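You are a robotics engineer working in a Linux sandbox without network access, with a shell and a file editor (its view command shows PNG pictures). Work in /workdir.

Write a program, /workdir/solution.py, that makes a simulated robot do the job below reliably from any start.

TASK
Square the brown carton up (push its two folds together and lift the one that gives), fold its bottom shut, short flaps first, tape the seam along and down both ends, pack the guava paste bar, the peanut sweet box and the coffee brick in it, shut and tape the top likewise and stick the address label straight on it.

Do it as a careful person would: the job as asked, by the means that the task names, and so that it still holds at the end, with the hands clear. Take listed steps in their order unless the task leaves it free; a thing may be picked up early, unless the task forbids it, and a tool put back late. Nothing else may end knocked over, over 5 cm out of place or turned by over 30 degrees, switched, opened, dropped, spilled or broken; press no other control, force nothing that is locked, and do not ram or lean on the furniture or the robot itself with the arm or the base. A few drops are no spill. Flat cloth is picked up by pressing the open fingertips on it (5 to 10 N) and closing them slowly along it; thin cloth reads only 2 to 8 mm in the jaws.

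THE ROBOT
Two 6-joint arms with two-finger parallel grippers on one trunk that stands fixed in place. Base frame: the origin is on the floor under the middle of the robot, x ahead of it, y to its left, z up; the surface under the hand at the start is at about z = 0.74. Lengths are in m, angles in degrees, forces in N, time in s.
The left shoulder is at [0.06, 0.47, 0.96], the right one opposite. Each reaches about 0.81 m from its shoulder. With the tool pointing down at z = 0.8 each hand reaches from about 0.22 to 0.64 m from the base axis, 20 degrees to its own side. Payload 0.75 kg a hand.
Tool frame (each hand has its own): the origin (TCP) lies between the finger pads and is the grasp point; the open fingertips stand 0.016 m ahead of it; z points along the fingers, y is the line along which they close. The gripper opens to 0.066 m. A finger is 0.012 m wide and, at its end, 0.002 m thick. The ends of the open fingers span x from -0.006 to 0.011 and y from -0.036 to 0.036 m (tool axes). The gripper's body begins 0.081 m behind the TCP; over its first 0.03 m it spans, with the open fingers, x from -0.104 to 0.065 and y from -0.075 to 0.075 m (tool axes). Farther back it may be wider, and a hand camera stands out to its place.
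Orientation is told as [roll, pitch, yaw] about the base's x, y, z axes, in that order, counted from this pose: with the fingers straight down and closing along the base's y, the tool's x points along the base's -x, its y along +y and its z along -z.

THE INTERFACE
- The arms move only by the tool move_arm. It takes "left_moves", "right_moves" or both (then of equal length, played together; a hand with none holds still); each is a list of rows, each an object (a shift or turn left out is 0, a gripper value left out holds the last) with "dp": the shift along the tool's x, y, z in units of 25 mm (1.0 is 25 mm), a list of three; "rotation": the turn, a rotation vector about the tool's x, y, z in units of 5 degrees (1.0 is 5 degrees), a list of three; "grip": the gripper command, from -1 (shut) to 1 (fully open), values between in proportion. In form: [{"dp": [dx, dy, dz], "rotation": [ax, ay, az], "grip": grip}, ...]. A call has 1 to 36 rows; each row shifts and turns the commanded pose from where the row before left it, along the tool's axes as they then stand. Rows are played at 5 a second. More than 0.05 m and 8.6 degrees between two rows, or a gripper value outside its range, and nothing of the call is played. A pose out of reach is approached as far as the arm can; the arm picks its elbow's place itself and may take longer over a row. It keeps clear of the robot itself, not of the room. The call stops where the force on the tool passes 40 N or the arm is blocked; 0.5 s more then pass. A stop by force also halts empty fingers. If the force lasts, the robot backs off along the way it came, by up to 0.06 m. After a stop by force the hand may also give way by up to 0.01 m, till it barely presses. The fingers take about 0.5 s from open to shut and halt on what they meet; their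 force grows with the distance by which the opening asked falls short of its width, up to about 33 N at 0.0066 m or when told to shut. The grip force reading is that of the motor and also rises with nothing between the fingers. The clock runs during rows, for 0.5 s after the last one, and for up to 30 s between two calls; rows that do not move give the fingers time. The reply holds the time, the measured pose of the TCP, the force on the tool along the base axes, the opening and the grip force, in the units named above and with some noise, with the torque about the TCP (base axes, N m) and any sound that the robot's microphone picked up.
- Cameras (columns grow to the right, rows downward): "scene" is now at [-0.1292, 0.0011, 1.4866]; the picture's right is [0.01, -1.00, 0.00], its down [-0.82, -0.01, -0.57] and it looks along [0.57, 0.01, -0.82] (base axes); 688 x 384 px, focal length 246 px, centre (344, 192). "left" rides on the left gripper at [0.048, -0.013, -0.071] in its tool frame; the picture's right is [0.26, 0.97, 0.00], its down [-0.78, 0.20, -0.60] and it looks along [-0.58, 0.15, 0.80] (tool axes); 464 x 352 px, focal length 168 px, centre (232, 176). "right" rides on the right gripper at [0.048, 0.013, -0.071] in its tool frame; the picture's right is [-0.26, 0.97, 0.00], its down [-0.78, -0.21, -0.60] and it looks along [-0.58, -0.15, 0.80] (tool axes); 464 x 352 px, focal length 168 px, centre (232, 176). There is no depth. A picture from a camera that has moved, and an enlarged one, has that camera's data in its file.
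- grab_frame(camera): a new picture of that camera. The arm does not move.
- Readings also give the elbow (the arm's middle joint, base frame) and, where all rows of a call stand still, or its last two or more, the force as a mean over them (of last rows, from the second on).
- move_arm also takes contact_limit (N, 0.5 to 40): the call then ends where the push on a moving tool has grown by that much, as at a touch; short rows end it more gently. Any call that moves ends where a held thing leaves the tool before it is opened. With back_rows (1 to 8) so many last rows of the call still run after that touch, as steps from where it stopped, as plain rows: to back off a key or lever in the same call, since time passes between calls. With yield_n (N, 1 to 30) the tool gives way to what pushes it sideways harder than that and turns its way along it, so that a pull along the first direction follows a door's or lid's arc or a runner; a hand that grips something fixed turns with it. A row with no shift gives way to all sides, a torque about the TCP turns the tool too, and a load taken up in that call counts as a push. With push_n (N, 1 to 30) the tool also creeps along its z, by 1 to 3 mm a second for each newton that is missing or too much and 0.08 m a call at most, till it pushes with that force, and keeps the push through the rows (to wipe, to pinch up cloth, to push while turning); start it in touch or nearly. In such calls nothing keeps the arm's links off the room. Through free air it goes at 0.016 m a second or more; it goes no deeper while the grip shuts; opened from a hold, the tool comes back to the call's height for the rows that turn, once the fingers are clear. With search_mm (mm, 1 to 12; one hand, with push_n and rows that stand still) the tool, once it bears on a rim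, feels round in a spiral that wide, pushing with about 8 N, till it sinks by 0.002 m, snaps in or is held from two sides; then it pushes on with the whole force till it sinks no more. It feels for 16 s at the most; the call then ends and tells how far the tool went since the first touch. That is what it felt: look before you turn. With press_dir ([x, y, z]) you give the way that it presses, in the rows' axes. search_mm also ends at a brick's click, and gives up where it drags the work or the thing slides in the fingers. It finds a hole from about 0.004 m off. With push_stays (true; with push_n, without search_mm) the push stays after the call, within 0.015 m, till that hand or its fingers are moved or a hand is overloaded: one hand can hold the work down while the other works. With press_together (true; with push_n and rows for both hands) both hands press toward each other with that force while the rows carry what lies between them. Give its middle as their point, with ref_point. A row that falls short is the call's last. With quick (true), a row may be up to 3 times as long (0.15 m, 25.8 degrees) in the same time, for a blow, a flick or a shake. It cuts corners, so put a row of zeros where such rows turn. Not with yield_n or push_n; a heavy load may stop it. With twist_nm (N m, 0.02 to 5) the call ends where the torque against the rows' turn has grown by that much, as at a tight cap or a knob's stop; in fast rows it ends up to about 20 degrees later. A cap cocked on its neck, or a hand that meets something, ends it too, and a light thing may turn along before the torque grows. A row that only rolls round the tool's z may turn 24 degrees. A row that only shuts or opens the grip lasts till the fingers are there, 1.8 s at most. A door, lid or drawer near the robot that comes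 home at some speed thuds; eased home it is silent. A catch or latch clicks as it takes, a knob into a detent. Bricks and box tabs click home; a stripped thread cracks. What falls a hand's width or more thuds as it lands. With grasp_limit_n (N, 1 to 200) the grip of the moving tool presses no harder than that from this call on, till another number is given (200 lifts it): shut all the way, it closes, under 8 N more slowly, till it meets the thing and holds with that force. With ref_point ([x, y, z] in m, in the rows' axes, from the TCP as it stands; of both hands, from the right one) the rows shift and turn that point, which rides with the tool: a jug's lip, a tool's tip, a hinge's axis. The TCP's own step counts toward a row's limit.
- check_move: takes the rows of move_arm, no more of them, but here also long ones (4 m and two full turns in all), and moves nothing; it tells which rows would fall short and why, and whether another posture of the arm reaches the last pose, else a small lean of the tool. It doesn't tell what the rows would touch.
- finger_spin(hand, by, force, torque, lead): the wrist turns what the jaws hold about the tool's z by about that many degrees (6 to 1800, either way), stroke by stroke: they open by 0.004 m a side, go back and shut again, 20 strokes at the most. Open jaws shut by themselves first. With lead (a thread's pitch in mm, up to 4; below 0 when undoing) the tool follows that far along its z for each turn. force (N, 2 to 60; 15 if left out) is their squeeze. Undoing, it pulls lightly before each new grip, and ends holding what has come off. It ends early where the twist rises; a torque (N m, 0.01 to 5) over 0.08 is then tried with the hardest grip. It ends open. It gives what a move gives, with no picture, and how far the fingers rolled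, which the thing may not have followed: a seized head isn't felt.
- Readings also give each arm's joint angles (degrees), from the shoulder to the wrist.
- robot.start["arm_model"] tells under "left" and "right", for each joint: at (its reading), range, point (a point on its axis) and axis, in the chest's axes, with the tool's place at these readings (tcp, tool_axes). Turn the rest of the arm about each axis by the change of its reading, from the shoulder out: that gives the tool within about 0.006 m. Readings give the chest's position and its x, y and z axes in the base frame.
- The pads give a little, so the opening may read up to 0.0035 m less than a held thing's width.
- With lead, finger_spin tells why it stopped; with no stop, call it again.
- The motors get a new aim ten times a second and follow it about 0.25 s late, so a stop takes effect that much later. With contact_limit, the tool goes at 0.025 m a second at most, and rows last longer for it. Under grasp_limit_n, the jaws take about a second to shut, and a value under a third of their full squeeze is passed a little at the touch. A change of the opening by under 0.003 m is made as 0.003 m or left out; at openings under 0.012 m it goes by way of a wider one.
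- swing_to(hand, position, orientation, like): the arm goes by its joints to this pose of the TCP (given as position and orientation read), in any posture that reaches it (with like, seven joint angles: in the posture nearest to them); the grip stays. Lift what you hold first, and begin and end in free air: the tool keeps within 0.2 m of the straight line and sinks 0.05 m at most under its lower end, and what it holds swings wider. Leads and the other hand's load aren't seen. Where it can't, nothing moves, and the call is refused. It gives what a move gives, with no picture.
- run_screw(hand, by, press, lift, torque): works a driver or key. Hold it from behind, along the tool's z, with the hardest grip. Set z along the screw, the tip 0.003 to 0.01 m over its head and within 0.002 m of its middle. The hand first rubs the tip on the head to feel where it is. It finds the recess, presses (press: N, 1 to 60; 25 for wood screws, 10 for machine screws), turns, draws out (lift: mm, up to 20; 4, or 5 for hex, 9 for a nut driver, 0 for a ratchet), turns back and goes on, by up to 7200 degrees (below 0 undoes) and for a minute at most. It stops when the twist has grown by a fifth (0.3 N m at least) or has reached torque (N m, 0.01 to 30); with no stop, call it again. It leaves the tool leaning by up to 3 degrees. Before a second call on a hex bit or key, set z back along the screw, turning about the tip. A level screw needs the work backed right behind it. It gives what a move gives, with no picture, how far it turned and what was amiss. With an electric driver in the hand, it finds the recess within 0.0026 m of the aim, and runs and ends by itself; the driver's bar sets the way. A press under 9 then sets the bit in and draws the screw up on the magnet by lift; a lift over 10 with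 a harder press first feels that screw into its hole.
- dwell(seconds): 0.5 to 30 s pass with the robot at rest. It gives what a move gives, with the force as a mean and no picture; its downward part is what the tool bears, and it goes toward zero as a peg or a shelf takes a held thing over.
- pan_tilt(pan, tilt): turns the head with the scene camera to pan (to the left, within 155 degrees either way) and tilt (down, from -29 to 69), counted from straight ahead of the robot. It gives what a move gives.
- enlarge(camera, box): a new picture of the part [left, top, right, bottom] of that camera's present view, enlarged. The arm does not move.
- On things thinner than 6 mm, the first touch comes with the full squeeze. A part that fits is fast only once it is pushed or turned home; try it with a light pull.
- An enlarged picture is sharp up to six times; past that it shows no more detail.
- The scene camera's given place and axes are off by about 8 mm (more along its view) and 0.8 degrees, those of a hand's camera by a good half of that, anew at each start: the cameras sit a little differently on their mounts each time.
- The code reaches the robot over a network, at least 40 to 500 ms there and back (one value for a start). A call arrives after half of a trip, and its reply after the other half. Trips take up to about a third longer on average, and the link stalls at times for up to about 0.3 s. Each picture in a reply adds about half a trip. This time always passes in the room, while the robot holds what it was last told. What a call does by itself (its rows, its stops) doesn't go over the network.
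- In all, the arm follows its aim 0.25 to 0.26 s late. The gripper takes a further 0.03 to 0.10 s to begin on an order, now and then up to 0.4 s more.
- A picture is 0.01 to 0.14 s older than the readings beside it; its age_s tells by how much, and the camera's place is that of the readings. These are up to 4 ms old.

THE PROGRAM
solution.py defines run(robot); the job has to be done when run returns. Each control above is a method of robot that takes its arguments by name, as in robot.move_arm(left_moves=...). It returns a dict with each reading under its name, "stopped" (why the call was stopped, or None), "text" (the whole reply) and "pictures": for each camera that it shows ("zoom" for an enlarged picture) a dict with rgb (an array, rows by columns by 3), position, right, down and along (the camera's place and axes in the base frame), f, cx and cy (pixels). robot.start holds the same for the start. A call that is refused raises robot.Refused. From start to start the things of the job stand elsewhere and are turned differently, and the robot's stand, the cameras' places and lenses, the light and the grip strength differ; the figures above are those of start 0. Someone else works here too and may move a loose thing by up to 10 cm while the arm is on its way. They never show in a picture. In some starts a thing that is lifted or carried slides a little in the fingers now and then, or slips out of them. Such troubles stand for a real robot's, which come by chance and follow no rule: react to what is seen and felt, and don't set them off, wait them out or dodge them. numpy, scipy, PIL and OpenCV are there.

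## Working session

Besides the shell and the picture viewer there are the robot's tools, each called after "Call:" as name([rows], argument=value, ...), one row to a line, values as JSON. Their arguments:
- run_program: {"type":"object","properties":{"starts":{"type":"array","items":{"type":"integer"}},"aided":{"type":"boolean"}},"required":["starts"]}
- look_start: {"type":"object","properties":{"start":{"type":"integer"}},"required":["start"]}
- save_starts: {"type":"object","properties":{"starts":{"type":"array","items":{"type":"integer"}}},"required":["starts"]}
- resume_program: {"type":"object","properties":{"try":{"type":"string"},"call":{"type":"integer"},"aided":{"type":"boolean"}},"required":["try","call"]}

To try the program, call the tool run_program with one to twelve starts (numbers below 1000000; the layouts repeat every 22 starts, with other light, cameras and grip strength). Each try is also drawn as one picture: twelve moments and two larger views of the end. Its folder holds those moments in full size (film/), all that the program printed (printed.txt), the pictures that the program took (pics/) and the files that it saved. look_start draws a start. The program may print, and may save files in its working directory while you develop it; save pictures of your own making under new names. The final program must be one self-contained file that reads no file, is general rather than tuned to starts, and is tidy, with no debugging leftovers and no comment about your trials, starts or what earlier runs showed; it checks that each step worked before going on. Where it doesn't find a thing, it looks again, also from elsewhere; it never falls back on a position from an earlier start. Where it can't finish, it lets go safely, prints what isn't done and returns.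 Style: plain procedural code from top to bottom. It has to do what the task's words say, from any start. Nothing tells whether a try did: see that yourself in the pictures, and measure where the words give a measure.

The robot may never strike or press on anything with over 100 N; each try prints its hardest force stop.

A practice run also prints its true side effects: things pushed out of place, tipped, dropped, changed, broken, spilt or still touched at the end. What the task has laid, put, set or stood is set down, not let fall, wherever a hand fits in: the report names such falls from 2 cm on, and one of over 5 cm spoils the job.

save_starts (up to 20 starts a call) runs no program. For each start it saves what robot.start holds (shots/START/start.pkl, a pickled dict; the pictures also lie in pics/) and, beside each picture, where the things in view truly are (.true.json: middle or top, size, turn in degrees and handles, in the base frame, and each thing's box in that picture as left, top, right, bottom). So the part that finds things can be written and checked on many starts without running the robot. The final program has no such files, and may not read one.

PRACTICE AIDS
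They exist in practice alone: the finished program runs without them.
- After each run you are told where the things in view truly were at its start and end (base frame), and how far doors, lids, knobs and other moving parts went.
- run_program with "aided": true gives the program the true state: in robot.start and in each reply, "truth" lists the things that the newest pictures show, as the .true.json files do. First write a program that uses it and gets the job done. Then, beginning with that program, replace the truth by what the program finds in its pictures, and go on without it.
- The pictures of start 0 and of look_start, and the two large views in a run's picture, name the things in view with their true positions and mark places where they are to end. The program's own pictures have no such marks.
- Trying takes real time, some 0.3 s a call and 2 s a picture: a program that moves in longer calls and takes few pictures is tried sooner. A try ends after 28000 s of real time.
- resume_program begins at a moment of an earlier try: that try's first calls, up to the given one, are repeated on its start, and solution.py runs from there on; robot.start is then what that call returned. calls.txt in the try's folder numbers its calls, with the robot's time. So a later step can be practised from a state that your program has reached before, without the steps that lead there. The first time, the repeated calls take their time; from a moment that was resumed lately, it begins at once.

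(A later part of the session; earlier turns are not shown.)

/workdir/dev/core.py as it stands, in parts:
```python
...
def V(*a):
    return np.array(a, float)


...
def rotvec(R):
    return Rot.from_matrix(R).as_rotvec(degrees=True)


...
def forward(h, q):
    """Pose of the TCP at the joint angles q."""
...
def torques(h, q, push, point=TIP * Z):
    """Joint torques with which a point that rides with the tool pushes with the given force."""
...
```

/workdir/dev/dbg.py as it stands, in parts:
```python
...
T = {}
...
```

```bash
cd /workdir/dev; cat sq.py turn.py flap.py flip.py pack.py
```

```text
# ---------------------------------------------------------------- squaring

def stop_pose(c, yaw, tilt, out=0.0, up=0.0):
    """The left hand's shut fingers against the left fold of the lying carton."""
    u = along(yaw)
    return tip(c + (0.124 + out) * along(yaw + 90) + (0.002 + up) * Z, frame(rot(u, -tilt) @ -Z, u))


def hook_pose(c, yaw, angle, out=0.0, up=0.0):
    """The right hand's open jaws at the right fold, when that is raised by the angle."""
    u, v = along(yaw), along(yaw + 90)
    roll, tilt, lean, under = (np.interp(angle, (0, 14, 55, 90), k) for k in (
        (-75, -75, 0, 0), (20, 20, 28, 28), (-5, -5, 10, 15), (0.012, 0.012, 0.028, 0.031)))
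    R = rot(Z, yaw + roll) @ rot(X, tilt) @ DOWN @ rot(Y, -lean)
    fold = c - 0.12 * v + 0.0035 * Z + 0.17 * rot(u, -angle) @ -v
    inward = np.interp(angle, (14, 55, 65, 90, 125), (-0.005, 0.014, 0.01, -0.0035, -0.024))
    return tip(fold + (0.0035 - under + up) * Z + (inward - out) * v + 0.034 * R[:, 1], R)


def square(c, yaw):
    def squeeze(f, left, right):
        return {'left': -f * along(yaw + 90) - left * Z, 'right': f * along(yaw + 90) - right * Z}
    move(left=[stop_pose(c, yaw, 15, 0.014, z) for z in (0.1, 0.04)], right=[hook_pose(c, yaw, 2, 0.012, z) for z in (0.1, 0.04)],
         grips={'left': -1, 'right': 1})
    move(stop_pose(c, yaw, 15, 0.014, 0.02), hook_pose(c, yaw, 2, 0.012, 0.02), speed=0.04)
    learn(*HANDS)
    move(stop_pose(c, yaw, 15, 0.014, 0.004), hook_pose(c, yaw, 2, 0.012, 0.004), speed=0.04, push_n=4, hold=5)
    move(stop_pose(c, yaw, 27, 0, 0.004), hook_pose(c, yaw, 2, 0, 0.004), speed=0.02, push_n=4, push=squeeze(4, 0, 0), hold=2)
    move(stop_pose(c, yaw, 27, 0, 0.004), hook_pose(c, yaw, 2, 0, 0.004), push=squeeze(18, 2, 0), hold=4)
    start, goal = (c, yaw), V(0.42, 0.0, TABLE)
    for angle, f, t in ((7, 18, 0), (14, 18, 0), (24, 14, 0), (36, 11, 0.1), (50, 10, 0.3), (62, 9, 0.7), (72, 8, 1)):
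        c, yaw = start[0] + t * (goal - start[0]), start[1] * (1 - t)
        move(stop_pose(c, yaw, 27 + 25 * t, 0.002 * t, 0.004 + 0.008 * t), hook_pose(c, yaw, angle, 0, 0.004), speed=0.07, push=squeeze(f, 2 - 2 * t, 0))
        angle>70 and sh('arc%d'%angle,*HANDS,a=True)
        if angle==14 and T['left wall']['now']<6: raise SystemExit
    move(stop_pose(c, yaw, 55, 0.002, 0.015), hook_pose(c, yaw, 90), speed=0.06, push=squeeze(5, 0, 2))
    R = S['goal']['right'][1]
    go('right', S['goal']['right'], push_n=13, press_dir=list(R.T @ -Z), hold=7); sh('press',*HANDS,a=True)
    go('left', [stop_pose(c, yaw, 50, 0.02, 0.07), stop_pose(c, yaw, 40, 0.15, 0.15)], push=0 * Z)
    if T['left wall']['now']<70: raise SystemExit
    p, R = now('right')
    settle('right', -13 * Z)
    finger = p + R @ V(0, 0.034, TIP)
    def leaning(angle, tilt):
        R = rot(X, tilt) @ DOWN @ rot(Y, -20)
        return tip(finger + 0.17 * (rot(X, -angle) @ -Y - Z) - 0.034 * R[:, 1], R)
    go('right', [leaning(95, 18), leaning(104, 8)], push_n=12, speed=0.04); sh('104','right',a=True)
    settle('right', -11 * Z)
    go('right', [leaning(a, 8) for a in (111, 118, 125, 132)], speed=0.05, push=-3 * Z, hold=30); sh('125','right',a=True)
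    go('right', [leaning(a, 8) for a in (115, 105, 95)], speed=0.05, push=0 * Z); sh('back','right',a=True)
    shift('right', V(0, -0.02, 0.06), push=0 * Z); sh('free','right',a=True)
    if not 65<T['left wall']['now']<105: raise SystemExit



# ---------------------------------------------------------------- turning the carton over

def clamp_pose(side, point, axis, reach, roll):
    """A level hand with its fingertips on the wall that lies `reach` from the point."""
    z, x = -side * axis, -rot(axis, roll) @ Z
    return tip(point + side * reach * axis, np.stack([x, np.cross(z, x), z], 1))


def together(way, axis, squeeze, **options):
    return move(**{h: [w[h] for w in way] for h in HANDS}, push_n=squeeze, press_together=True,
                push={h: -side * squeeze * axis for h, side in zip(HANDS, (1, -1))}, **options)


def stand(c):
    def hands(middle, pitch, reach=0.1235):
        point = middle + rot(Y, pitch) @ V(0, 0, 0.04)
        return {h: clamp_pose(side, point, Y, reach, pitch - 45) for h, side in zip(HANDS, (1, -1))}
    m = c + 0.0885 * Z
    for h, side in zip(HANDS, (1, -1)):
        swing(h, hands(m + 0.17 * Z, 0, 0.2)[h], V(0, 0, 0, side * 80, 0, 0))
    sh('swung',*HANDS); print(read_joints('left'),read_joints('right'))
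    move(**hands(m + 0.03 * Z, 0, 0.16), grips={'left': 0.8, 'right': 0.8})
    move(**hands(m, 0, 0.145), speed=0.05, hold=1); sh('pre',*HANDS); learn(*HANDS)
    move(**hands(m, 0, 0.128), speed=0.04, hold=1); sh('pre',*HANDS,a=True)
    together([hands(m, 0)], Y, 10, speed=0.005, hold=8); sh('clamp',*HANDS,a=True)
    def lifted(pitch, gap):
        a = np.radians(pitch)
        return hands(V(c[0] + (0.42 - c[0]) * pitch / 90, 0, TABLE + 0.136 * np.sin(a) + 0.0885 * np.cos(a) + gap), pitch)
    together([lifted(0, 0.025)], Y, 10, speed=0.04); sh('up',*HANDS,a=True)
    if T['left wall']['centre'][2]<0.84: raise SystemExit
    together([lifted(p, 0.025) for p in (15, 30, 45)], Y, 10, speed=0.06, turn=25); sh('45',*HANDS,a=True); snap('45')
    together([lifted(p, 0.025) for p in (60, 75, 90)], Y, 10, speed=0.06, turn=25); sh('90',*HANDS,a=True); snap('90')
    together([lifted(90, -0.002)], Y, 10, speed=0.03, hold=2); sh('low',*HANDS,a=True)
    for h, side in zip(HANDS, (1, -1)):
        settle(h, -10 * side * Y)
    move(**{h: (now(h)[0] + side * 0.015 * Y, now(h)[1]) for h, side in zip(HANDS, (1, -1))}, push={h: 0 * Z for h in HANDS}, speed=0.02); sh('open',*HANDS,a=True)
    move(**hands(V(0.42, 0, 1.0), 90, 0.2)); sh('free',a=True); snap('stood')

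# ---------------------------------------------------------------- flaps

def poke(p, azimuth, tilt, roll=0.0):
    return tip(p, aim(azimuth, tilt, roll))


def back(pose, d):
    return pose[0] - d * pose[1][:, 2], pose[1]


def press(h, newtons, hold=8, way=-Z):
    """Lean on what is under the fingertips, and go on leaning."""
    go(h, S['goal'][h], push_n=newtons, press_dir=list(S['goal'][h][1].T @ way), push_stays=True, hold=hold)
    settle(h, newtons * way)


def fold_short(m, yaw, rim):
    """Fold both short flaps in at once, so far that they stay down. m is the middle of the carton on the table."""
    left = along(yaw + 90)
    def hands(angle, lift=0.0):
        a = np.radians(angle)
        e, z = 0.122 - 0.048 * np.sin(a) + 0.005 * np.cos(a), rim - 0.003 + 0.048 * np.cos(a) + 0.005 * np.sin(a) + lift
        return {h: poke(m + side * e * left + z * Z, yaw - side * 90, np.interp(angle, (0, 90, 135), (55, 38, 29))) for h, side in zip(HANDS, (1, -1))}
    def way(*angles):
        return {h: [hands(a)[h] for a in angles] for h in HANDS}
    move(**hands(-40, 0.03), grips=dict.fromkeys(HANDS, -1))
    move(**hands(-18), speed=0.05)
    learn(*HANDS)
    move(**way(0, 15, 30, 45), speed=0.06, push={'left': -3 * left - 2 * Z, 'right': 3 * left - 2 * Z})
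    move(**way(60, 75, 90, 105), speed=0.06, push=dict.fromkeys(HANDS, -5 * Z))
    move(**way(120, 138), speed=0.05, push={'left': 4 * left - 5 * Z, 'right': -4 * left - 5 * Z}, hold=30); sh('short',*HANDS,a=True)
    move(**way(120, 100, 80), speed=0.08, push=dict.fromkeys(HANDS, 0 * Z))


def carry(start, end, height):
    """Slide and turn the standing carton, with open jaws round two opposite corners."""
    def hands(t, out=0.004):
        m, yaw = (a + (b - a) * t for a, b in zip(start, end))
        poses = {}
        for h, side, azimuth, tilt in (('left', 1, 243 + 0.8 * yaw, 56), ('right', -1, 63 + 0.7 * yaw, 50)):
            n, e = side * along(yaw), side * along(yaw + 90)
            y = along(azimuth + 90)
            p = m + (0.0885 + out) * n + (0.1235 + out) * e - 0.033 * (abs(y @ n) * n + abs(y @ e) * e)
            poses[h] = poke(p + height * Z, azimuth, tilt)
        return poses
    move(**{h: [back(p, d) for d in (0.09, 0.02)] for h, p in hands(0, 0.01).items()}, grips={'left': 1, 'right': 1})
    move(**hands(0, 0.01), speed=0.05); learn(*HANDS)
    move(**{h: [hands(t)[h] for t in np.linspace(0, 1, 7)] for h in HANDS}, speed=0.06, hold=1); sh('carried',*HANDS,a=True); arrive(*HANDS); sh('arrived',*HANDS,a=True); snap('carried')
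    move(**{h: back(p, 0.09) for h, p in hands(1, 0.01).items()})


def fold_long(m, yaw, rim):
    """Fold both long flaps in at once, pushing as hard as it takes."""
    def normal(h, angle):
        return rot(along(yaw + 90), -SIDE[h] * angle) @ (-SIDE[h] * along(yaw))
    def hands(angle, out=0.0):
        poses = {}
        for h, azimuth in (('left', -100), ('right', 88)):
            r = np.interp(angle, (45, 90), (0.073, 0.062)) * (rot(along(yaw + 90), -SIDE[h] * angle) @ Z)
            poses[h] = poke(m + SIDE[h] * 0.087 * along(yaw) + rim * Z + r - (0.005 + out) * normal(h, angle), azimuth, 55)
        return poses
    move(**hands(0, 0.04), grips=dict.fromkeys(HANDS, -1))
    move(**hands(0, 0.015), speed=0.05)
    learn(*HANDS)
    f = 4
    for angle in (12, 22, 30, 38, 48, 60, 75, 90):
        for _ in range(4):
            move(**hands(angle), speed=0.03, hold=1, push={h: f * normal(h, angle) for h in HANDS}); sh('fold%d f%.0f'%(angle,f),*HANDS,a=True)
            short = sum(lag(h) @ normal(h, angle) for h in HANDS)
            f = np.clip(f + np.clip(short / sum(give(h, normal(h, angle)) for h in HANDS), -3, 4), 3, 20)
            if short < 0.012:
                break
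        else:
            raise Trouble('the long flaps are stuck')
    snap('long',m+rim*Z,4)
    take(S['robot'].dwell(seconds=6))
    move(**{h: [hands(a)[h] for a in (75, 60, 45, 30)] for h in HANDS}, speed=0.06, push=dict.fromkeys(HANDS, 0 * Z)); sh('back',*HANDS,a=True); snap('back',m+rim*Z,4)


def start_long(m, yaw, rim):
    """Pinch the near long flap at both ends, with the inner fingers holding the short flaps down, and bend it over them."""
    def hands(lean, inset=0.083, up=0.0):
        turn = rot(along(yaw + 90), lean)
        return {h: tip(m - 0.0867 * along(yaw) + SIDE[h] * inset * along(yaw + 90) + rim * Z + up * turn @ Z,
                       turn @ aim(yaw - SIDE[h] * 90, 45)) for h in HANDS}
    move(**{h: back(S['goal'][h], 0.11) for h in HANDS})
    move(**hands(0, 0.15, 0.06), grips=dict.fromkeys(HANDS, 0.3))
    move(**hands(0, 0.092, 0.025), speed=0.06); learn(*HANDS)
    move(**hands(0, 0.085, 0.016), grips=dict.fromkeys(HANDS, -0.65), speed=0.03, hold=2); sh('fork',*HANDS,a=True)
    move(**hands(0, 0.083, -0.001), speed=0.03, push=dict.fromkeys(HANDS, -4 * Z)); sh('down',*HANDS,a=True)
    move(**hands(0, 0.083, -0.001), grips=dict.fromkeys(HANDS, -1), hold=3); sh('pinch',*HANDS,a=True)
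    for a in (20,40,60):
        move(**hands(a), turn=20, push=dict.fromkeys(HANDS, -4 * Z * (a<50))); sh('lean%d'%a,*HANDS,a=True)
    snap('leant')
    take(S['robot'].dwell(seconds=5))
    move(**hands(27, 0.083, 0.003), turn=25); sh('back',*HANDS,a=True)
    move(**hands(27, 0.086, 0.008), grips=dict.fromkeys(HANDS, -0.2), speed=0.02, hold=3); sh('open',*HANDS,a=True)
    move(**hands(27, 0.11, 0.03), speed=0.05); sh('half',*HANDS,a=True)
    move(**hands(27, 0.17, 0.06), speed=0.1); sh('off',*HANDS,a=True); snap('off')

def flip(m, yaw, goal):
    """Turn the taped carton over about its diagonal, with open jaws wedged on two opposite corners."""
    def hands(middle, height, diagonal, turn, slant, out=0.0):
        poses = {}
        for h, side, roll in (('left', 1, turn - 18), ('right', -1, 180 - turn)):
            R = aim(diagonal + 90 * (1 + side), 90, roll) @ rot(Y, slant * np.sign(np.cos(np.radians(roll))))
            poses[h] = tip(middle + height * Z + side * (0.1226 + out) * along(diagonal), R)
        return poses
    def carried(*way, **options):
        move(**{h: [hands(*w)[h] for w in way] for h in HANDS}, push={h: -8.5 * SIDE[h] * along(way[-1][2]) for h in HANDS}, **options); sh('flip',*HANDS,a=True)
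    d = yaw + 60
    ready = hands(m, 0.105, d, 0, 38, 0.012)
    for h, near in (('left', V(0, 0, 0, 0, 0, 0)), ('right', V(0, 0, 0, 55, 0, 60))):
        swing(h, back(ready[h], 0.1), near)
    move(**{h: back(p, 0.02) for h, p in ready.items()}, grips=dict.fromkeys(HANDS, 1), speed=0.1)
    move(**ready, speed=0.04); learn(*HANDS)
    move(**hands(m, 0.105, d, 0, 38, 0.003), speed=0.03); sh('pre',*HANDS,a=True)
    carried((m, 0.105, d, 0, 38), hold=8); snap('caged')
    carried((m, 0.14, d, 0, 34), speed=0.04)
    expect(lambda: T['left wall']['centre'][2]>0.89)
    carried((goal, 0.2, 112, 0, 0), speed=0.06, turn=25); snap('up')
    carried(*[(goal, 0.2, 112, a, 0) for a in (30, 60, 90)], turn=30); snap('90')
    carried(*[(goal, 0.2, 112, a, 0) for a in (120, 150, 180)], turn=30); snap('180')
    carried((goal, 0.12, 120, 180, 34), speed=0.06, turn=25)
    carried((goal, 0.08, 120, 180, 38), speed=0.03, hold=2); snap('down')
    move(**hands(goal, 0.08, 120, 180, 38, 0.012), push=dict.fromkeys(HANDS, 0 * Z), speed=0.01); sh('open',*HANDS,a=True)
    move(**{h: back(S['goal'][h], 0.1) for h in HANDS}); snap('free')

# ---------------------------------------------------------------- packing

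GOODS = {'guava paste bar': (V(0.11, 0.055, 0.038), 3.0), 'peanut sweet box': (V(0.125, 0.056, 0.038), 1.6), 'coffee brick': (V(0.13, 0.057, 0.042), 2.0)}
PITCH = 20


def ease(h, pose):
    """How comfortably a pose is reached: degrees to the nearest joint limit, or to a straight wrist."""
    q = joints(h, pose)
    return min(margin(h, pose), q[2] - 35, abs(q[4]) - 8)


def item_pose(p, azimuth, up=0.0, lean=0.0):
    """The left hand round an item whose underside has its middle at p."""
    turn = rot(along(azimuth), lean)
    R = turn @ aim(azimuth, PITCH)
    return p + up * Z + turn @ (0.035 * Z - 0.002 * along(azimuth)), R


def draw_near(p, yaw, size):
    """Press on an item that lies too far off, and drag it toward the shoulder."""
    out = heading(p - SHOULDER['left'])
    def fingers(d, z):
        return poke(p - d * along(out) + (size[2] + z) * Z, out, np.interp(way - d, (0, 0.2), (12, 40)))
    way = np.linalg.norm((p - SHOULDER['left'])[:2]) - 0.52
    swing('left', fingers(0.03, 0.08))
    go('left', fingers(0, 0.025), grip=0); learn('left')
    go('left', fingers(0, 0.004), speed=0.03, push_n=5, press_dir=list(fingers(0, 0)[1].T @ -Z), hold=5); sh('on','left')
    go('left', fingers(way, 0.004), speed=0.05, push_n=5, press_dir=list(fingers(0, 0)[1].T @ -Z)); sh('drawn','left')
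    go('left', fingers(way, 0.1)); learn('left')


def pick(name, p, yaw):
    size, weight = GOODS[name]
    azimuth = max((yaw, yaw + 180), key=lambda a: min(ease('left', item_pose(p, a, z)) for z in (0, 0.1)))
    swing('left', item_pose(p, azimuth, 0.13))
    go('left', item_pose(p, azimuth, 0.07), grip=1)
    go('left', item_pose(p, azimuth, 0.045), speed=0.05); learn('left'); go('left', item_pose(p, azimuth, 0.04), speed=0.05); sh('over','left'); snap('over',k=1,cam='left')
    go('left', item_pose(p, azimuth), speed=0.05); sh('round','left')
    grip('left', -1, grasp_limit_n=14); sh("shut","left"); print(S['r']['left_grip_force'])
    expect(lambda: 0.045 < width('left') < 0.062)
    bear('left', weight, 0 * Z)
    go('left', item_pose(p, azimuth, 0.08), speed=0.1)
    go('left', item_pose(p + 0.3 * (V(0.4, 0.35, TABLE) - p), azimuth, 0.22)); item('up')


def place(m, yaw, side):
    """Lay the held item across the carton's floor: at its left end (1), its right end (-1) or in the middle (0)."""
    def at(n, e, z, lean):
        return item_pose(m + n * along(yaw) + e * along(yaw + 90) + (0.0075 + z) * Z, yaw, 0, lean)
    swing('left', at(0, 0.2, 0.23, -10))
    go('left', at(0, 0.03, 0.215, -10))
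    go('left', at(0, 0.03, 0.195, -10), speed=0.05); learn('left'); snap('entry',k=1,cam='left'); item('entry')
    go('left', [at(0, 0.02, 0.165, -8), at(0.02, 0.015, 0.125, -5), at(0.02, 0.01, 0.08, 0), at(0.006, 0.02 * side, 0.055, 10 * side)], speed=0.08); item('in')
    go('left', [at(0.006, 0.06 * side, 0.03, 22 * side), at(0.01, 0.089 * side, 0.012 * abs(side), 25 * side)], speed=0.05, hold=1); item('down'); snap('down')
    bear('left')
    grip('left', 1)
    go('left', [at(0.012, 0.075 * side, 0.04, 22 * side), at(0.016, 0.02 * side, 0.07, 10 * side), at(0.02, 0.01, 0.12, -5), at(0.02, 0.03, 0.19, -10)], speed=0.1); snap('out',k=1,cam='left'); item('out')
    go('left', at(0, 0.2, 0.23, -10))
```

```bash
cd /workdir && ls; ls runs | tail -8; ls runs/088_start2 | head -80; cat dev/dry.py dev/last.sh dev/mont.py; nproc; free -g
```

```text
dev
pics
runs
shots
solution.py
start0
084_start5
085_start5
086_start5
087_start5
088_start1
088_start2
088_start3
088_start4
calls.txt
film
film.png
log.json
pics
printed.txt
s01_s0.json
s01_s0.png
s02_h0.json
s02_h0.png
s03_s3.json
s03_s3.png
s04_h3.json
s04_h3.png
s05_s5.json
s05_s5.png
s06_h5.json
s06_h5.png
s07_s0.json
s07_s0.png
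s08_h0.json
s08_h0.png
s09_s3.json
s09_s3.png
s10_h3.json
s10_h3.png
s11_s5.json
s11_s5.png
s12_h5.json
s12_h5.png
solution.py
# python3 dry.py : dry-run ../solution.py, printing reach margins per move
import sys,pickle,collections
src=open('/workdir/solution.py').read()
exec(src)
st=pickle.load(open('/workdir/shots/5/start.pkl','rb'))
class Fake:
    start=st
    def reply(s):
        r=dict(S['r']); r['stopped']=None; r.pop('truth',None)
        for h in HANDS:
            p,R=S['goal'][h]; r[h+'_position']=list(p); r[h+'_orientation']=list(Rot.from_matrix(R@DOWN).as_euler('xyz',degrees=True)); r[h+'_joint angles']=list(np.insert(S['q'][h]*SENSE[h],2,0))
        return r
    def move_arm(s,**k):
        import traceback
        f=[f for f in traceback.extract_stack() if f.name not in ('play','move','go','shift','move_arm','grip','together','touch')][-1]
        out=[]
        for h,L in Q.items():
            L=np.array(L); i=L[:,0].argmin(); j=np.abs(np.diff(L[:,4])).max() if len(L)>1 else 0
            if L[i,0]<LIM or j>20 or np.abs(L[:,5]).min()<12 or ALL: out.append('%s m=%.0f q=%s q5min=%.0f dq4=%.0f'%(h[0],L[i,0],L[i,1:].round().astype(int),np.abs(L[:,5]).min(),j))
        if out: print(f.name,f.lineno,' | '.join(out))
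        Q.clear(); return s.reply()
    def swing_to(s,hand,position,orientation,like):
        q=np.delete(like,2)*SENSE[hand]; S['q'][hand]=q; S['goal'][hand]=forward(hand,q); print('swing',hand,q.round(),round(margin(hand,S['goal'][hand],q))); return s.reply()
    def __getattr__(s,n): return lambda **k: s.reply()
Q=collections.defaultdict(list); LIM=8; ALL=len(sys.argv)>1
def check_reach(h,pose,q): Q[h].append([margin(h,pose,q),*q])
def sh(*a,**k): pass
def snap(*a,**k): pass
def picture(*a): pass
def learn(*a): pass
def expect(*a): pass
DRY=True
begin(Fake()); main(S['robot'])
#!/bin/bash
# last.sh [head-lines] [cols] [width]: print + montage of newest run
d=$(ls -d /workdir/runs/*/ | sort | tail -1); cd $d; echo $d; date +%H:%M
[ "${1:-0}" != 0 ] && head -n $1 printed.txt | cut -c1-200
rm -f /tmp/m.png; ls s[0-9]*.png >/dev/null 2>&1 && python3 /workdir/dev/mont.py /tmp/m.png ${2:-3} ${3:-520} s[0-9]*.png
exit 0
import sys
from PIL import Image, ImageDraw
def mont(files, out, cols=2, w=None):
    ims=[Image.open(f).convert('RGB') for f in files]
    if w: ims=[im.resize((w,int(im.height*w/im.width)),Image.LANCZOS) for im in ims]
    W=max(i.width for i in ims); H=max(i.height for i in ims)
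    M=Image.new('RGB',(W*min(cols,len(ims)),H*((len(ims)+cols-1)//cols)))
    for k,(im,f) in enumerate(zip(ims,files)):
        ImageDraw.Draw(im).text((3,3),f.split('/')[-1],fill=(255,255,0))
        M.paste(im,((k%cols)*W,(k//cols)*H))
    M.save(out)
if __name__=='__main__':
    mont(sys.argv[4:], sys.argv[1], int(sys.argv[2]), int(sys.argv[3]) or None)
2
               total        used        free      shared  buff/cache   available
Mem:               3           0           3           0           0           3
Swap:              0           0           0
```

```bash
cd /workdir/dev && cat > k5.py <<'EOF'
import json,sys
exec(open('core.py').read())
np.set_printoptions(precision=1,suppress=True,linewidth=200)
from scipy.optimize import least_squares
HANDLE=V(-0.047,-0.018,-0.006)
for run in ('088_start2','088_start3','088_start4','087_start5'):
    L=json.load(open(f'../runs/{run}/log.json')); print(run,len(L))
    for e in L[:9]:
        c,G,p,R,q=(np.array(e[k]) for k in 'c G p R q'.split())
        if e is L[0]: G0=R.T@G; h0=R.T@(c+G@HANDLE-p)
        print(e['tag'],q.round(),'grip pt err(world)',1000*(c+G@HANDLE-p-R@h0),'rot tool',rotvec(R.T@G@G0.T), 'fk',1000*(forward('right',q)[0]-p))
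EOF
python3 k5.py
```

```text
088_start2 16
0 [ 28.  31.  53.  22.  62. -40.] grip pt err(world) [-0. -0. -0.] rot tool [0. 0. 0.] fk [ 0.  0. -0.]
1 [ 30.  32.  40.  19.  73. -34.] grip pt err(world) [ 0.3 -0.1  2. ] rot tool [ 0.1 -0.3  1.1] fk [ 0.  0. -0.]
2 [ 47.  17.  64.  -1.  58. -21.] grip pt err(world) [ 1.3 -0.6 -4.2] rot tool [-0.   0.1 -0.1] fk [ 0.  0. -0.]
3 [ 68.  14.  67. -18.  60.   4.] grip pt err(world) [ 1.7 -0.5 -5.1] rot tool [-0.7  0.4 -0.3] fk [ 0.  0. -0.]
4 [ 86.  22.  62. -45.  70.  17.] grip pt err(world) [ 3.6 -2.  -5.3] rot tool [0.3 0.9 0.4] fk [ 0.  0. -0.]
5 [ 96.  33.  58. -62.  78.  21.] grip pt err(world) [ 4.6 -2.5 -4. ] rot tool [ 0.2  0.4 -0.6] fk [-0.  0. -0.]
6 [ 96.  34.  64. -64.  75.  28.] grip pt err(world) [ 4.8 -2.6 -4.6] rot tool [-0.2  0.5 -0.4] fk [-0.  0. -0.]
7 [ 87.  24.  70. -49.  65.  25.] grip pt err(world) [ 2.7 -1.6 -5.6] rot tool [0.1 0.7 0.5] fk [ 0.  0. -0.]
0 [ 28.  31.  68.  27.  48. -48.] grip pt err(world) [ 1.1  0.5 -2.9] rot tool [ 0.1 -0.3  0.1] fk [ 0.  0. -0.]
088_start3 16
0 [ 27.  31.  53.  23.  62. -37.] grip pt err(world) [-0. -0. -0.] rot tool [0. 0. 0.] fk [ 0.  0. -0.]
1 [ 29.  32.  41.  20.  72. -32.] grip pt err(world) [0.1 0.5 1.2] rot tool [ 0.  -0.1  0.4] fk [ 0.  0. -0.]
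2 [ 47.  16.  65.  -0.  57. -19.] grip pt err(world) [-0.8  2.1  3.1] rot tool [-0.5 -0.4 -0.6] fk [ 0.  0. -0.]
3 [ 68.  13.  69. -17.  59.   6.] grip pt err(world) [-2.9  3.9  4.1] rot tool [-1.2 -0.8 -0.3] fk [ 0.  0. -0.]
4 [ 85.  20.  66. -45.  68.  20.] grip pt err(world) [-5.3  5.5  4.2] rot tool [-2.  -0.9 -1. ] fk [ 0.  0. -0.]
5 [ 95.  31.  62. -62.  76.  25.] grip pt err(world) [-7.2  6.7  3.3] rot tool [-1.6 -1.4 -0.2] fk [-0.  0. -0.]
6 [ 95.  32.  68. -64.  73.  32.] grip pt err(world) [-8.3  6.1  1.7] rot tool [-2.5 -1.1 -0.7] fk [-0.  0. -0.]
7 [ 87.  22.  73. -49.  63.  28.] grip pt err(world) [-7.1  6.2  2.2] rot tool [-2.3 -1.3 -0.3] fk [ 0.  0. -0.]
0 [ 27.  31.  69.  28.  47. -46.] grip pt err(world) [ 0.5 -0.   0.6] rot tool [-0.4  0.1 -1.1] fk [ 0.  0. -0.]
088_start4 16
0 [ 30.  30.  54.  18.  59. -42.] grip pt err(world) [ 0.  0. -0.] rot tool [0. 0. 0.] fk [ 0.  0. -0.]
1 [ 32.  31.  44.  15.  69. -37.] grip pt err(world) [-1.   0.5  0.5] rot tool [1.6 0.5 1.5] fk [ 0.  0. -0.]
2 [ 49.  17.  64.  -7.  57. -22.] grip pt err(world) [ 1.3 -2.7 -6.8] rot tool [-0.4  2.2  0.2] fk [ 0.  0. -0.]
3 [ 70.  16.  66. -23.  61.   2.] grip pt err(world) [ 2.4 -3.9 -8.9] rot tool [-0.2  4.   0. ] fk [ 0.  0. -0.]
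4 [ 87.  24.  62. -48.  71.  14.] grip pt err(world) [  7.9  -7.6 -14. ] rot tool [-0.8  4.9 -1.2] fk [ 0.  0. -0.]
5 [ 96.  35.  57. -64.  79.  17.] grip pt err(world) [ 13.4  -9.4 -16.3] rot tool [-0.6  5.8 -1.6] fk [-0.  0. -0.]
6 [ 96.  36.  63. -66.  76.  24.] grip pt err(world) [ 14.1 -11.3 -15.7] rot tool [-0.4  6.1 -1.3] fk [-0.  0. -0.]
7 [ 88.  26.  70. -52.  66.  22.] grip pt err(world) [  8.9  -8.7 -13.7] rot tool [ 0.   5.5 -0.3] fk [ 0.  0. -0.]
0 [ 30.  31.  69.  22.  44. -48.] grip pt err(world) [ 1.9 -0.3  0.2] rot tool [-0.3 -0.  -0.1] fk [ 0.  0. -0.]
087_start5 14
far [ 32.  42.  24.  12.  76. -28.] grip pt err(world) [-0. -0.  0.] rot tool [0. 0. 0.] fk [ 0.  0. -0.]
(-0.16, 0.085, 5) [ 33.  40.  28.  12.  76. -27.] grip pt err(world) [-1.3  0.1 -2.8] rot tool [-1.2  0.5 -1. ] fk [ 0.  0. -0.]
(-0.08, 0.085, 15) [ 49.  27.  52.  -7.  62. -14.] grip pt err(world) [ 1.3 -0.3 -7.7] rot tool [-0.6  1.6  1.5] fk [ 0.  0. -0.]
(0, 0.085, 15) [ 59.  25.  55. -15.  63.  -3.] grip pt err(world) [ 0.7 -0.6 -9.6] rot tool [-0.9  2.3  1. ] fk [ 0.  0. -0.]
(0.1, 0.085, 15) [ 71.  27.  51. -23.  68.  10.] grip pt err(world) [  0.9   0.7 -10.5] rot tool [-1.4  3.2  1.3] fk [ 0.  0. -0.]
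(0.12, 0.085, 35) [ 85.  38.  41. -47.  79.  16.] grip pt err(world) [  5.2  -2.2 -15.3] rot tool [-2.4  4.1 -0.9] fk [ 0.  0. -0.]
(0.14, 0.085, 52) [ 94.  52.  27. -62.  90.  14.] grip pt err(world) [ 10.1  -3.6 -15.7] rot tool [-2.4  4.3 -1.2] fk [-0.  0. -0.]
(0.16, 0.06, 52) [ 96.  55.  27. -62.  89.  16.] grip pt err(world) [ 10.7  -3.8 -16.5] rot tool [-2.6  4.5 -1.3] fk [-0.  0. -0.]
(0.16, 0.0, 52) [ 96.  57.  31. -63.  86.  23.] grip pt err(world) [ 11.2  -3.9 -16.9] rot tool [-1.9  5.3 -0.9] fk [-0.  0. -0.]
```

```bash
cd /workdir/runs/088_start4 && python3 /workdir/dev/mont.py /tmp/m.png 3 520 s01_s0.png s03_s3.png s05_s5.png s02_h0.png s04_h3.png s06_h5.png; cat s06_h5.json | head -c 2500
```

```text
{"position": [0.1186, 0.0401, 1.075], "right": [-0.5018, 0.4435, -0.7426], "down": [-0.5125, 0.5392, 0.6683], "along": [0.6969, 0.716, -0.0432], "f": 167.9, "cx": 232.0, "cy": 176.0, "age_s": 0.084, "truth": {"guava paste bar": {"name": "guava paste bar", "centre": [0.325, 0.411, 0.759], "size": [0.11, 0.055, 0.038], "yaw": 55.0, "tilt": 0, "foot_top_z": [0.74, 0.778], "at": 33.9}, "inside": {"name": "brown carton inside", "top": [0.389, 0.145, 0.828], "size": [0.228, 0.158], "yaw": -94.0, "at": 33.9}, "peanut sweet box": {"name": "peanut sweet box", "centre": [0.444, 0.364, 0.759], "size": [0.125, 0.056, 0.038], "yaw": -106.0, "tilt": 0, "foot_top_z": [0.74, 0.778], "at": 33.9}, "coffee brick": {"name": "coffee brick", "centre": [0.563, 0.363, 0.761], "size": [0.13, 0.057, 0.042], "yaw": 105.0, "tilt": 0, "foot_top_z": [0.74, 0.782], "at": 33.9}, "address label": {"name": "address label", "centre": [0.525, -0.43, 0.815], "size": [0.076, 0.114, 0.0], "yaw": -90.0, "tilt": 0, "foot_top_z": [0.814, 0.816], "at": 33.9}, "back bottom flap": {"name": "brown carton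 back bottom flap", "centre": [0.329, -0.021, 0.752], "handles": [[0.291, -0.058, 0.752]], "moves": "turns", "axis": [-0.06, -1.0, 0.0], "pivot": [0.372, -0.024, 0.752], "now": 0.0, "shut_open": [90.0, 0.0], "at": 33.9}, "back wall": {"name": "brown carton back wall", "centre": [0.422, -0.027, 0.752], "moves": "turns", "axis": [-1.0, 0.06, 0.0], "pivot": [0.414, -0.147, 0.75], "now": 178.0, "shut_open": [90.0, 0.0], "at": 33.9}, "front bottom flap": {"name": "brown carton front bottom flap", "centre": [0.34, 0.148, 0.742], "handles": [[0.307, 0.19, 0.742]], "moves": "turns", "axis": [0.06, 1.0, 0.0], "pivot": [0.383, 0.146, 0.742], "now": 0.0, "shut_open": [90.0, 0.0], "at": 33.9}, "left bottom flap": {"name": "brown carton left bottom flap", "centre": [0.346, 0.183, 0.749], "handles": [[0.309, 0.158, 0.75]], "moves": "turns", "axis": [-0.06, -1.0, 0.03], "pivot": [0.389, 0.18, 0.749], "now": 0.0, "shut_open": [90.0, 0.0], "at": 33.9}, "left wall": {"name": "brown carton left wall", "centre": [0.435, 0.177, 0.749], "moves": "turns", "axis": [-1.0, 0.06, 0.0], "pivot": [0.43, 0.093, 0.75], "now": 2.0, "shut_open": [90.0, 0.0], "at": 33.9}, "back top flap": {"name": "brown carton back top flap", "centre": [0.516, -0.033, 0.752], "handles": [[0.551, -0.035, 0.752]], "moves": "turns", "axis": [0.06, 1.0, 0.0], "pivot": [0.473, -0.03, 0.752], "now": 0.0, "shut_open": [90.0, 0.0], "at": 29.3}, "left top flap
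```

```bash
cd /workdir/dev && cat > k6.py <<'EOF'
import json,sys
exec(open('core.py').read())
np.set_printoptions(precision=1,suppress=True,linewidth=200)
from scipy.optimize import least_squares
HANDLE=V(-0.047,-0.018,-0.006)
for run in ('088_start2','088_start3','088_start4','087_start5'):
    L=json.load(open(f'../runs/{run}/log.json')); print(run,len(L))
    D=[[np.array(e[k]) for k in 'c G p R q'.split()] for e in L]
    c,G,p,R,q=D[0]; G0=R.T@G; h0=R.T@(c-p)
    for mode in (0,1):
      def res(x):
        out=[]
        for c,G,p,R,q in D:
            tq=torques('right',q,-Z)
            pp,RR=forward('right',q+np.r_[x[:5],0]+mode*np.r_[0,x[11:15]*tq[1:5],0])
            out+=[(pp+RR@(h0+x[5:8]/1000)-c)*1000, rotvec((RR@Rot.from_rotvec(x[8:11],degrees=True).as_matrix()@G0).T@G)*1.5]
        return np.r_[np.concatenate(out),x[:5]/6,x[11:15]/10]
      s=least_squares(res,np.zeros(15)); r=s.fun[:6*len(D)].reshape(-1,6)
      print(' off',s.x[:5],'hold',s.x[5:11],'compl',s.x[11:],'rms',np.sqrt((r**2).mean(0)))
      for k in (0,3,6):
        c,G,p,R,q=D[k]; pp,RR=forward('right',q+np.r_[s.x[:5],0]); print('    tcp err',1000*(pp-p),rotvec(RR@R.T))
EOF
python3 k6.py
```

```text
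088_start2 16
 off [-0.4 -0.  -0.1  0.9  0.2] hold [ 1.4  0.   3.3  0.4 -0.  -0.9] compl [0. 0. 0. 0.] rms [0.6 0.4 1.5 1.2 0.4 0.4]
    tcp err [ 0.4 -1.4  1.6] [ 0.8  0.5 -0.2]
    tcp err [ 0.8 -1.3 -0.4] [ 0.2  0.9 -0.3]
    tcp err [ 2.8 -2.  -1.9] [-0.1  0.9 -0.7]
 off [-0.1  3.4  0.1  0.5  0.2] hold [ 3.8 -0.8  3.6  0.1  0.3 -0.4] compl [-5.7 -1.1 -1.6  0.3] rms [0.5 0.3 1.3 1.1 0.3 0.4]
    tcp err [  4.2   2.5 -37.4] [-1.3  3.5 -0. ]
    tcp err [  3.1   8.4 -34.9] [-3.3  1.9 -0.1]
    tcp err [  0.4   2.1 -35.4] [-3.7  0.1 -0.4]
088_start3 16
 off [ 0.4 -0.1  0.2 -1.4 -1.9] hold [ 2.9  4.4 -1.6 -1.9  1.1  0.8] compl [0. 0. 0. 0.] rms [0.8 0.4 1.1 0.8 0.4 0.4]
    tcp err [4.5 1.4 1.6] [-0.4 -2.1 -0.5]
    tcp err [0.8 4.6 4.8] [ 1.1 -2.   0.8]
    tcp err [-4.4  7.3  3.5] [ 0.8 -1.   2.4]
 off [ 0.3 -1.3  0.2 -1.  -2.2] hold [ 3.9  5.  -2.5 -1.9  1.4  0.6] compl [ 2.3 -0.4 -2.4  0.1] rms [0.8 0.5 1.  0.8 0.3 0.4]
    tcp err [ 3.2  0.  15.5] [ 0.6 -3.2 -0.7]
    tcp err [-0.3  1.4 16.7] [ 2.5 -2.2  0.8]
    tcp err [-3.7  5.7 14.3] [ 2.1 -0.5  2.3]
088_start4 16
 off [-1.6 -0.  -0.6  5.   1.6] hold [ 2.  -2.7  4.   3.2  1.9 -3.4] compl [0. 0. 0. 0.] rms [0.4 0.6 0.6 1.4 0.4 0.3]
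    tcp err [-0.7 -3.2  6.7] [ 3.8  3.2 -0.6]
    tcp err [ 0.5 -5.  -3.8] [ 0.9  5.  -1.4]
    tcp err [ 10.2 -10.7 -10.9] [-0.5  4.6 -3.9]
 off [-1.4  0.4  1.3  4.6  1.6] hold [ 1.2 -4.1  5.1  3.2  1.8 -2.9] compl [-1.  -4.1  1.8  2.6] rms [0.4 0.4 0.6 1.3 0.3 0.3]
    tcp err [ -4.5  -3.9 -11.7] [ 2.4  5.  -0.5]
    tcp err [ -1.3  -6.9 -20.9] [-1.4  5.4 -1.3]
    tcp err [  9.  -14.5 -24.2] [-2.8  4.  -3.6]
087_start5 14
 off [-1.3 -0.4  0.4  4.7 -0.9] hold [ 6.7 -2.4  3.3  2.3  4.1 -2.2] compl [0. 0. 0. 0.] rms [1.  0.8 1.2 0.8 2.3 0.8]
    tcp err [-0.2  1.1  7.4] [4.2 1.5 0.5]
    tcp err [-1.   0.9  0.1] [ 3.2  3.4 -0.2]
    tcp err [  4.6   1.  -11.1] [0.2 4.5 0.3]
 off [-1.7 -1.1 -3.3  5.8 -0.4] hold [ 5.9 -2.7  1.2  3.1  3.7 -3. ] compl [ 1.8  7.5 -0.3 -0.3] rms [1.  0.7 1.  0.9 2.1 0.8]
    tcp err [-2.3 -1.  40.1] [ 7.  -1.4  0.9]
    tcp err [ 1.2  2.5 32.6] [ 7.1  2.2 -0.3]
    tcp err [ 6.7  0.8 12.8] [ 4.3  5.8 -0. ]
```

```bash
cd /workdir && python3 -c "
import cv2; print(cv2.__version__, hasattr(cv2,'SIFT_create')); import scipy; print(scipy.__version__)"; ls shots/3 shots/3/pics; python3 dev/mont.py /tmp/m.png 3 620 shots/3/pics/000_scene.png shots/3/pics/000_left.png shots/3/pics/000_right.png shots/8/pics/000_scene.png shots/8/pics/000_left.png shots/8/pics/000_right.png
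```

```text
4.12.0 True
1.16.1
shots/3:
pics
start.pkl

shots/3/pics:
000_left.json
000_left.png
000_left.true.json
000_right.json
000_right.png
000_right.true.json
000_scene.json
000_scene.png
000_scene.true.json
```

View /tmp/m.png

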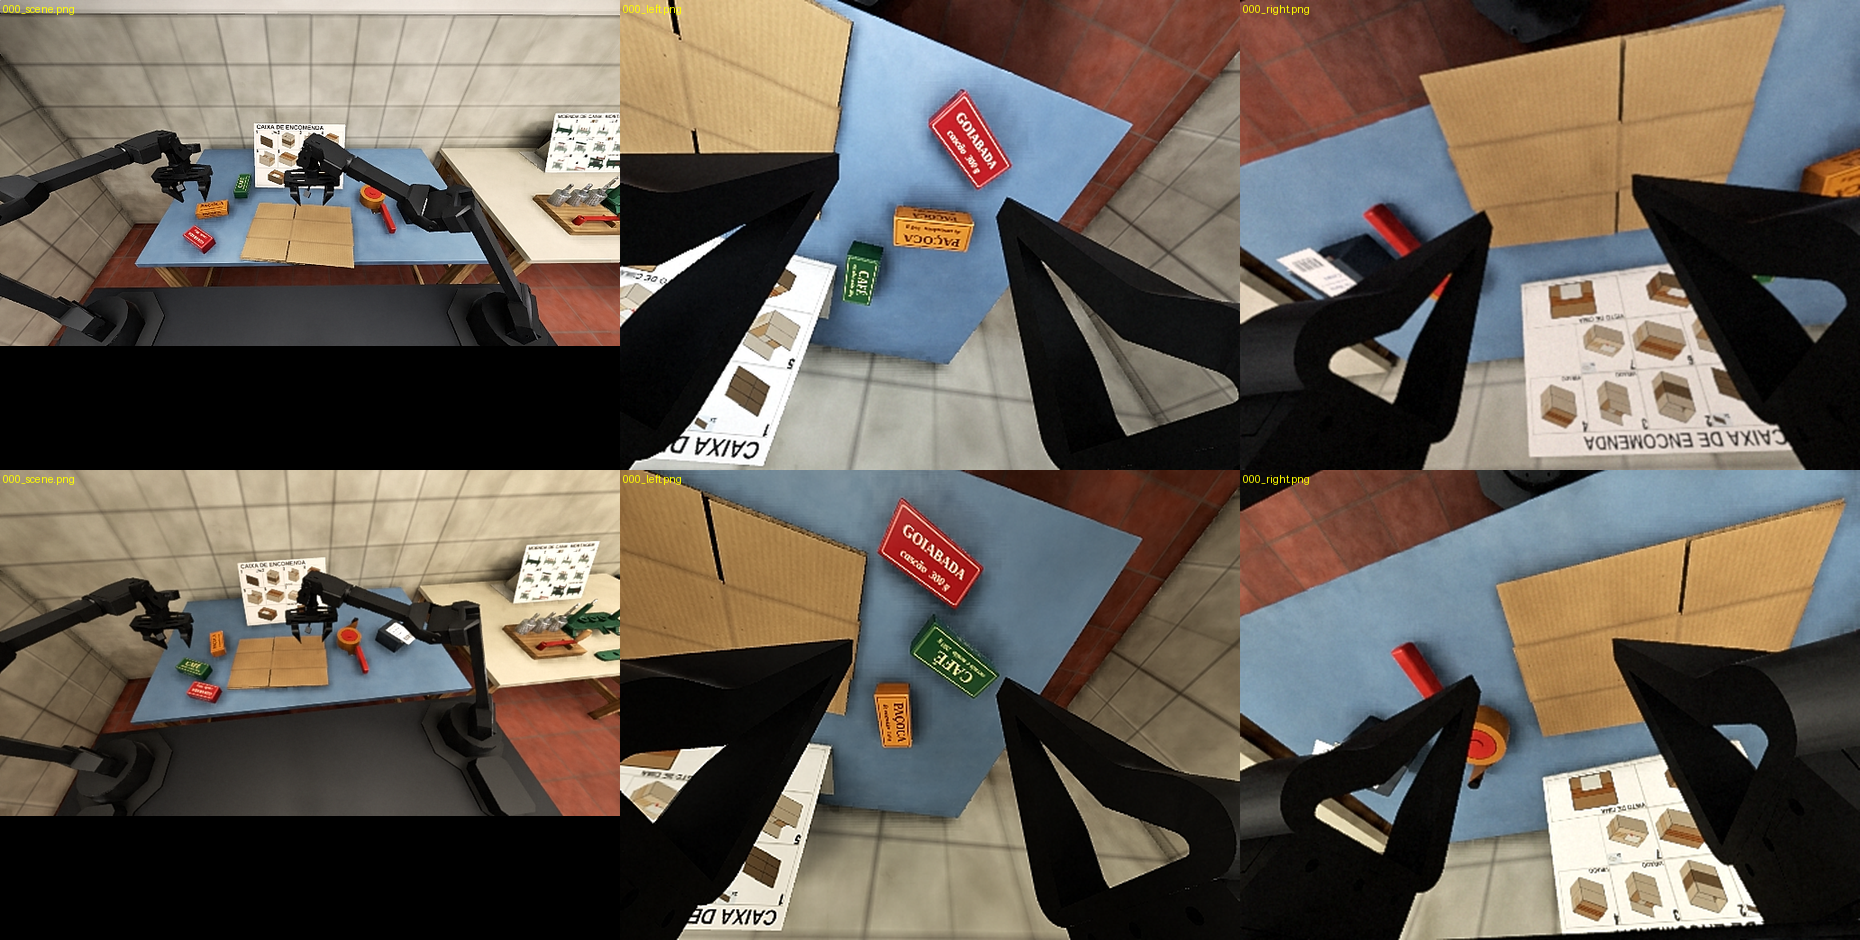

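```bash
cd /workdir && python3 - <<'EOF'
import pickle,numpy as np,cv2
ims=[]
for s in range(20):
    st=pickle.load(open(f'shots/{s}/start.pkl','rb')); P=st['pictures']['scene']
    # re-render as a level view from the same place, looking at the table
    a=np.array([np.cos(.75),0,-np.sin(.75)]); r=np.array([0,-1.,0]); d=np.cross(a,r)
    u,v=np.meshgrid(np.arange(380)-190,np.arange(230)-115); D=a+u[...,None]/300*r+v[...,None]/300*d
    z=D@P['along']; ims.append(cv2.remap(P['rgb'],(P['cx']+P['f']*(D@P['right'])/z).astype('f'),(P['cy']+P['f']*(D@P['down'])/z).astype('f'),cv2.INTER_CUBIC))
    print(s,np.round(P['position'],3),P['f'],st['pictures']['left']['f'],st['pictures']['right']['f'],st['left_position'],st['right_position'],st['chest position'])
cv2.imwrite('/tmp/m.png',np.vstack([np.hstack(ims[i:i+5]) for i in range(0,20,5)])[...,::-1])
EOF
```

```text
0 [-1.290e-01  1.000e-03  1.487e+00] 245.7 167.9 167.9 [0.4127, 0.2888, 1.0543] [0.2887, -0.0116, 1.0472] [0.0001, 0.0, 0.9601]
1 [-0.132 -0.023  1.488] 233.0 167.9 167.9 [0.3975, 0.3006, 0.9988] [0.2804, -0.0679, 1.0793] [0.0002, -0.0001, 0.96]
2 [-0.125  0.012  1.493] 306.5 167.9 167.9 [0.412, 0.3665, 1.0105] [0.3522, 0.0021, 0.951] [0.0001, 0.0, 0.96]
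3 [-0.114 -0.002  1.51 ] 250.9 167.9 167.9 [0.3694, 0.3428, 1.0042] [0.3515, -0.0217, 1.007] [-0.0001, 0.0001, 0.96]
4 [-0.131 -0.005  1.485] 267.8 167.9 167.9 [0.3675, 0.3688, 1.0561] [0.2879, -0.0179, 1.0407] [0.0, -0.0002, 0.96]
5 [-0.116  0.002  1.505] 248.6 167.9 167.9 [0.4121, 0.3634, 1.0008] [0.2879, -0.024, 1.0818] [0.0, -0.0001, 0.96]
6 [-0.119  0.008  1.501] 319.2 167.9 167.9 [0.3671, 0.309, 1.0098] [0.2846, -0.0417, 1.0393] [-0.0001, -0.0002, 0.9599]
7 [-0.116  0.02   1.509] 260.6 167.9 167.9 [0.3921, 0.4241, 0.9805] [0.3509, -0.0291, 0.9784] [0.0, 0.0001, 0.9598]
8 [-0.122 -0.01   1.497] 234.5 167.9 167.9 [0.3596, 0.3583, 1.0081] [0.3476, -0.0559, 0.9994] [0.0, -0.0002, 0.96]
9 [-0.124  0.015  1.495] 278.0 167.9 167.9 [0.3281, 0.2595, 1.0637] [0.3441, -0.0751, 1.02] [-0.0001, -0.0003, 0.96]
10 [-0.133 -0.007  1.483] 237.0 167.9 167.9 [0.3905, 0.3366, 1.0488] [0.2884, -0.0038, 1.0346] [-0.0001, -0.0001, 0.96]
11 [-0.124 -0.019  1.495] 253.4 167.9 167.9 [0.3737, 0.2386, 1.0047] [0.2858, -0.041, 1.0719] [-0.0, 0.0001, 0.9601]
12 [-0.119 -0.018  1.504] 249.0 167.9 167.9 [0.3938, 0.2897, 1.0386] [0.2882, -0.0204, 1.0691] [0.0, -0.0001, 0.9599]
13 [-0.125  0.01   1.493] 236.8 167.9 167.9 [0.4235, 0.4194, 0.9897] [0.3519, -0.0191, 0.9862] [0.0001, 0.0, 0.9598]
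14 [-0.12  -0.012  1.501] 287.3 167.9 167.9 [0.3792, 0.3111, 1.0242] [0.3488, -0.0544, 0.9817] [0.0, 0.0, 0.9602]
15 [-1.210e-01  1.000e-03  1.498e+00] 278.3 167.9 167.9 [0.3668, 0.3537, 1.0497] [0.35, -0.0385, 0.9872] [0.0001, -0.0001, 0.9601]
16 [-0.13   0.012  1.487] 257.4 167.9 167.9 [0.375, 0.3756, 0.9761] [0.3525, 0.0011, 0.9789] [0.0001, -0.0, 0.96]
17 [-0.123  0.016  1.496] 277.1 167.9 167.9 [0.3684, 0.1969, 1.0063] [0.3428, -0.082, 1.014] [0.0, 0.0, 0.9599]
18 [-0.116  0.016  1.508] 265.3 167.9 167.9 [0.3595, 0.2127, 0.99] [0.3433, -0.0789, 1.01] [0.0001, -0.0001, 0.9601]
19 [-1.250e-01 -1.000e-03  1.491e+00] 318.3 167.9 167.9 [0.4389, 0.3732, 1.0218] [0.3488, -0.0478, 1.0078] [-0.0001, -0.0001, 0.96]
```

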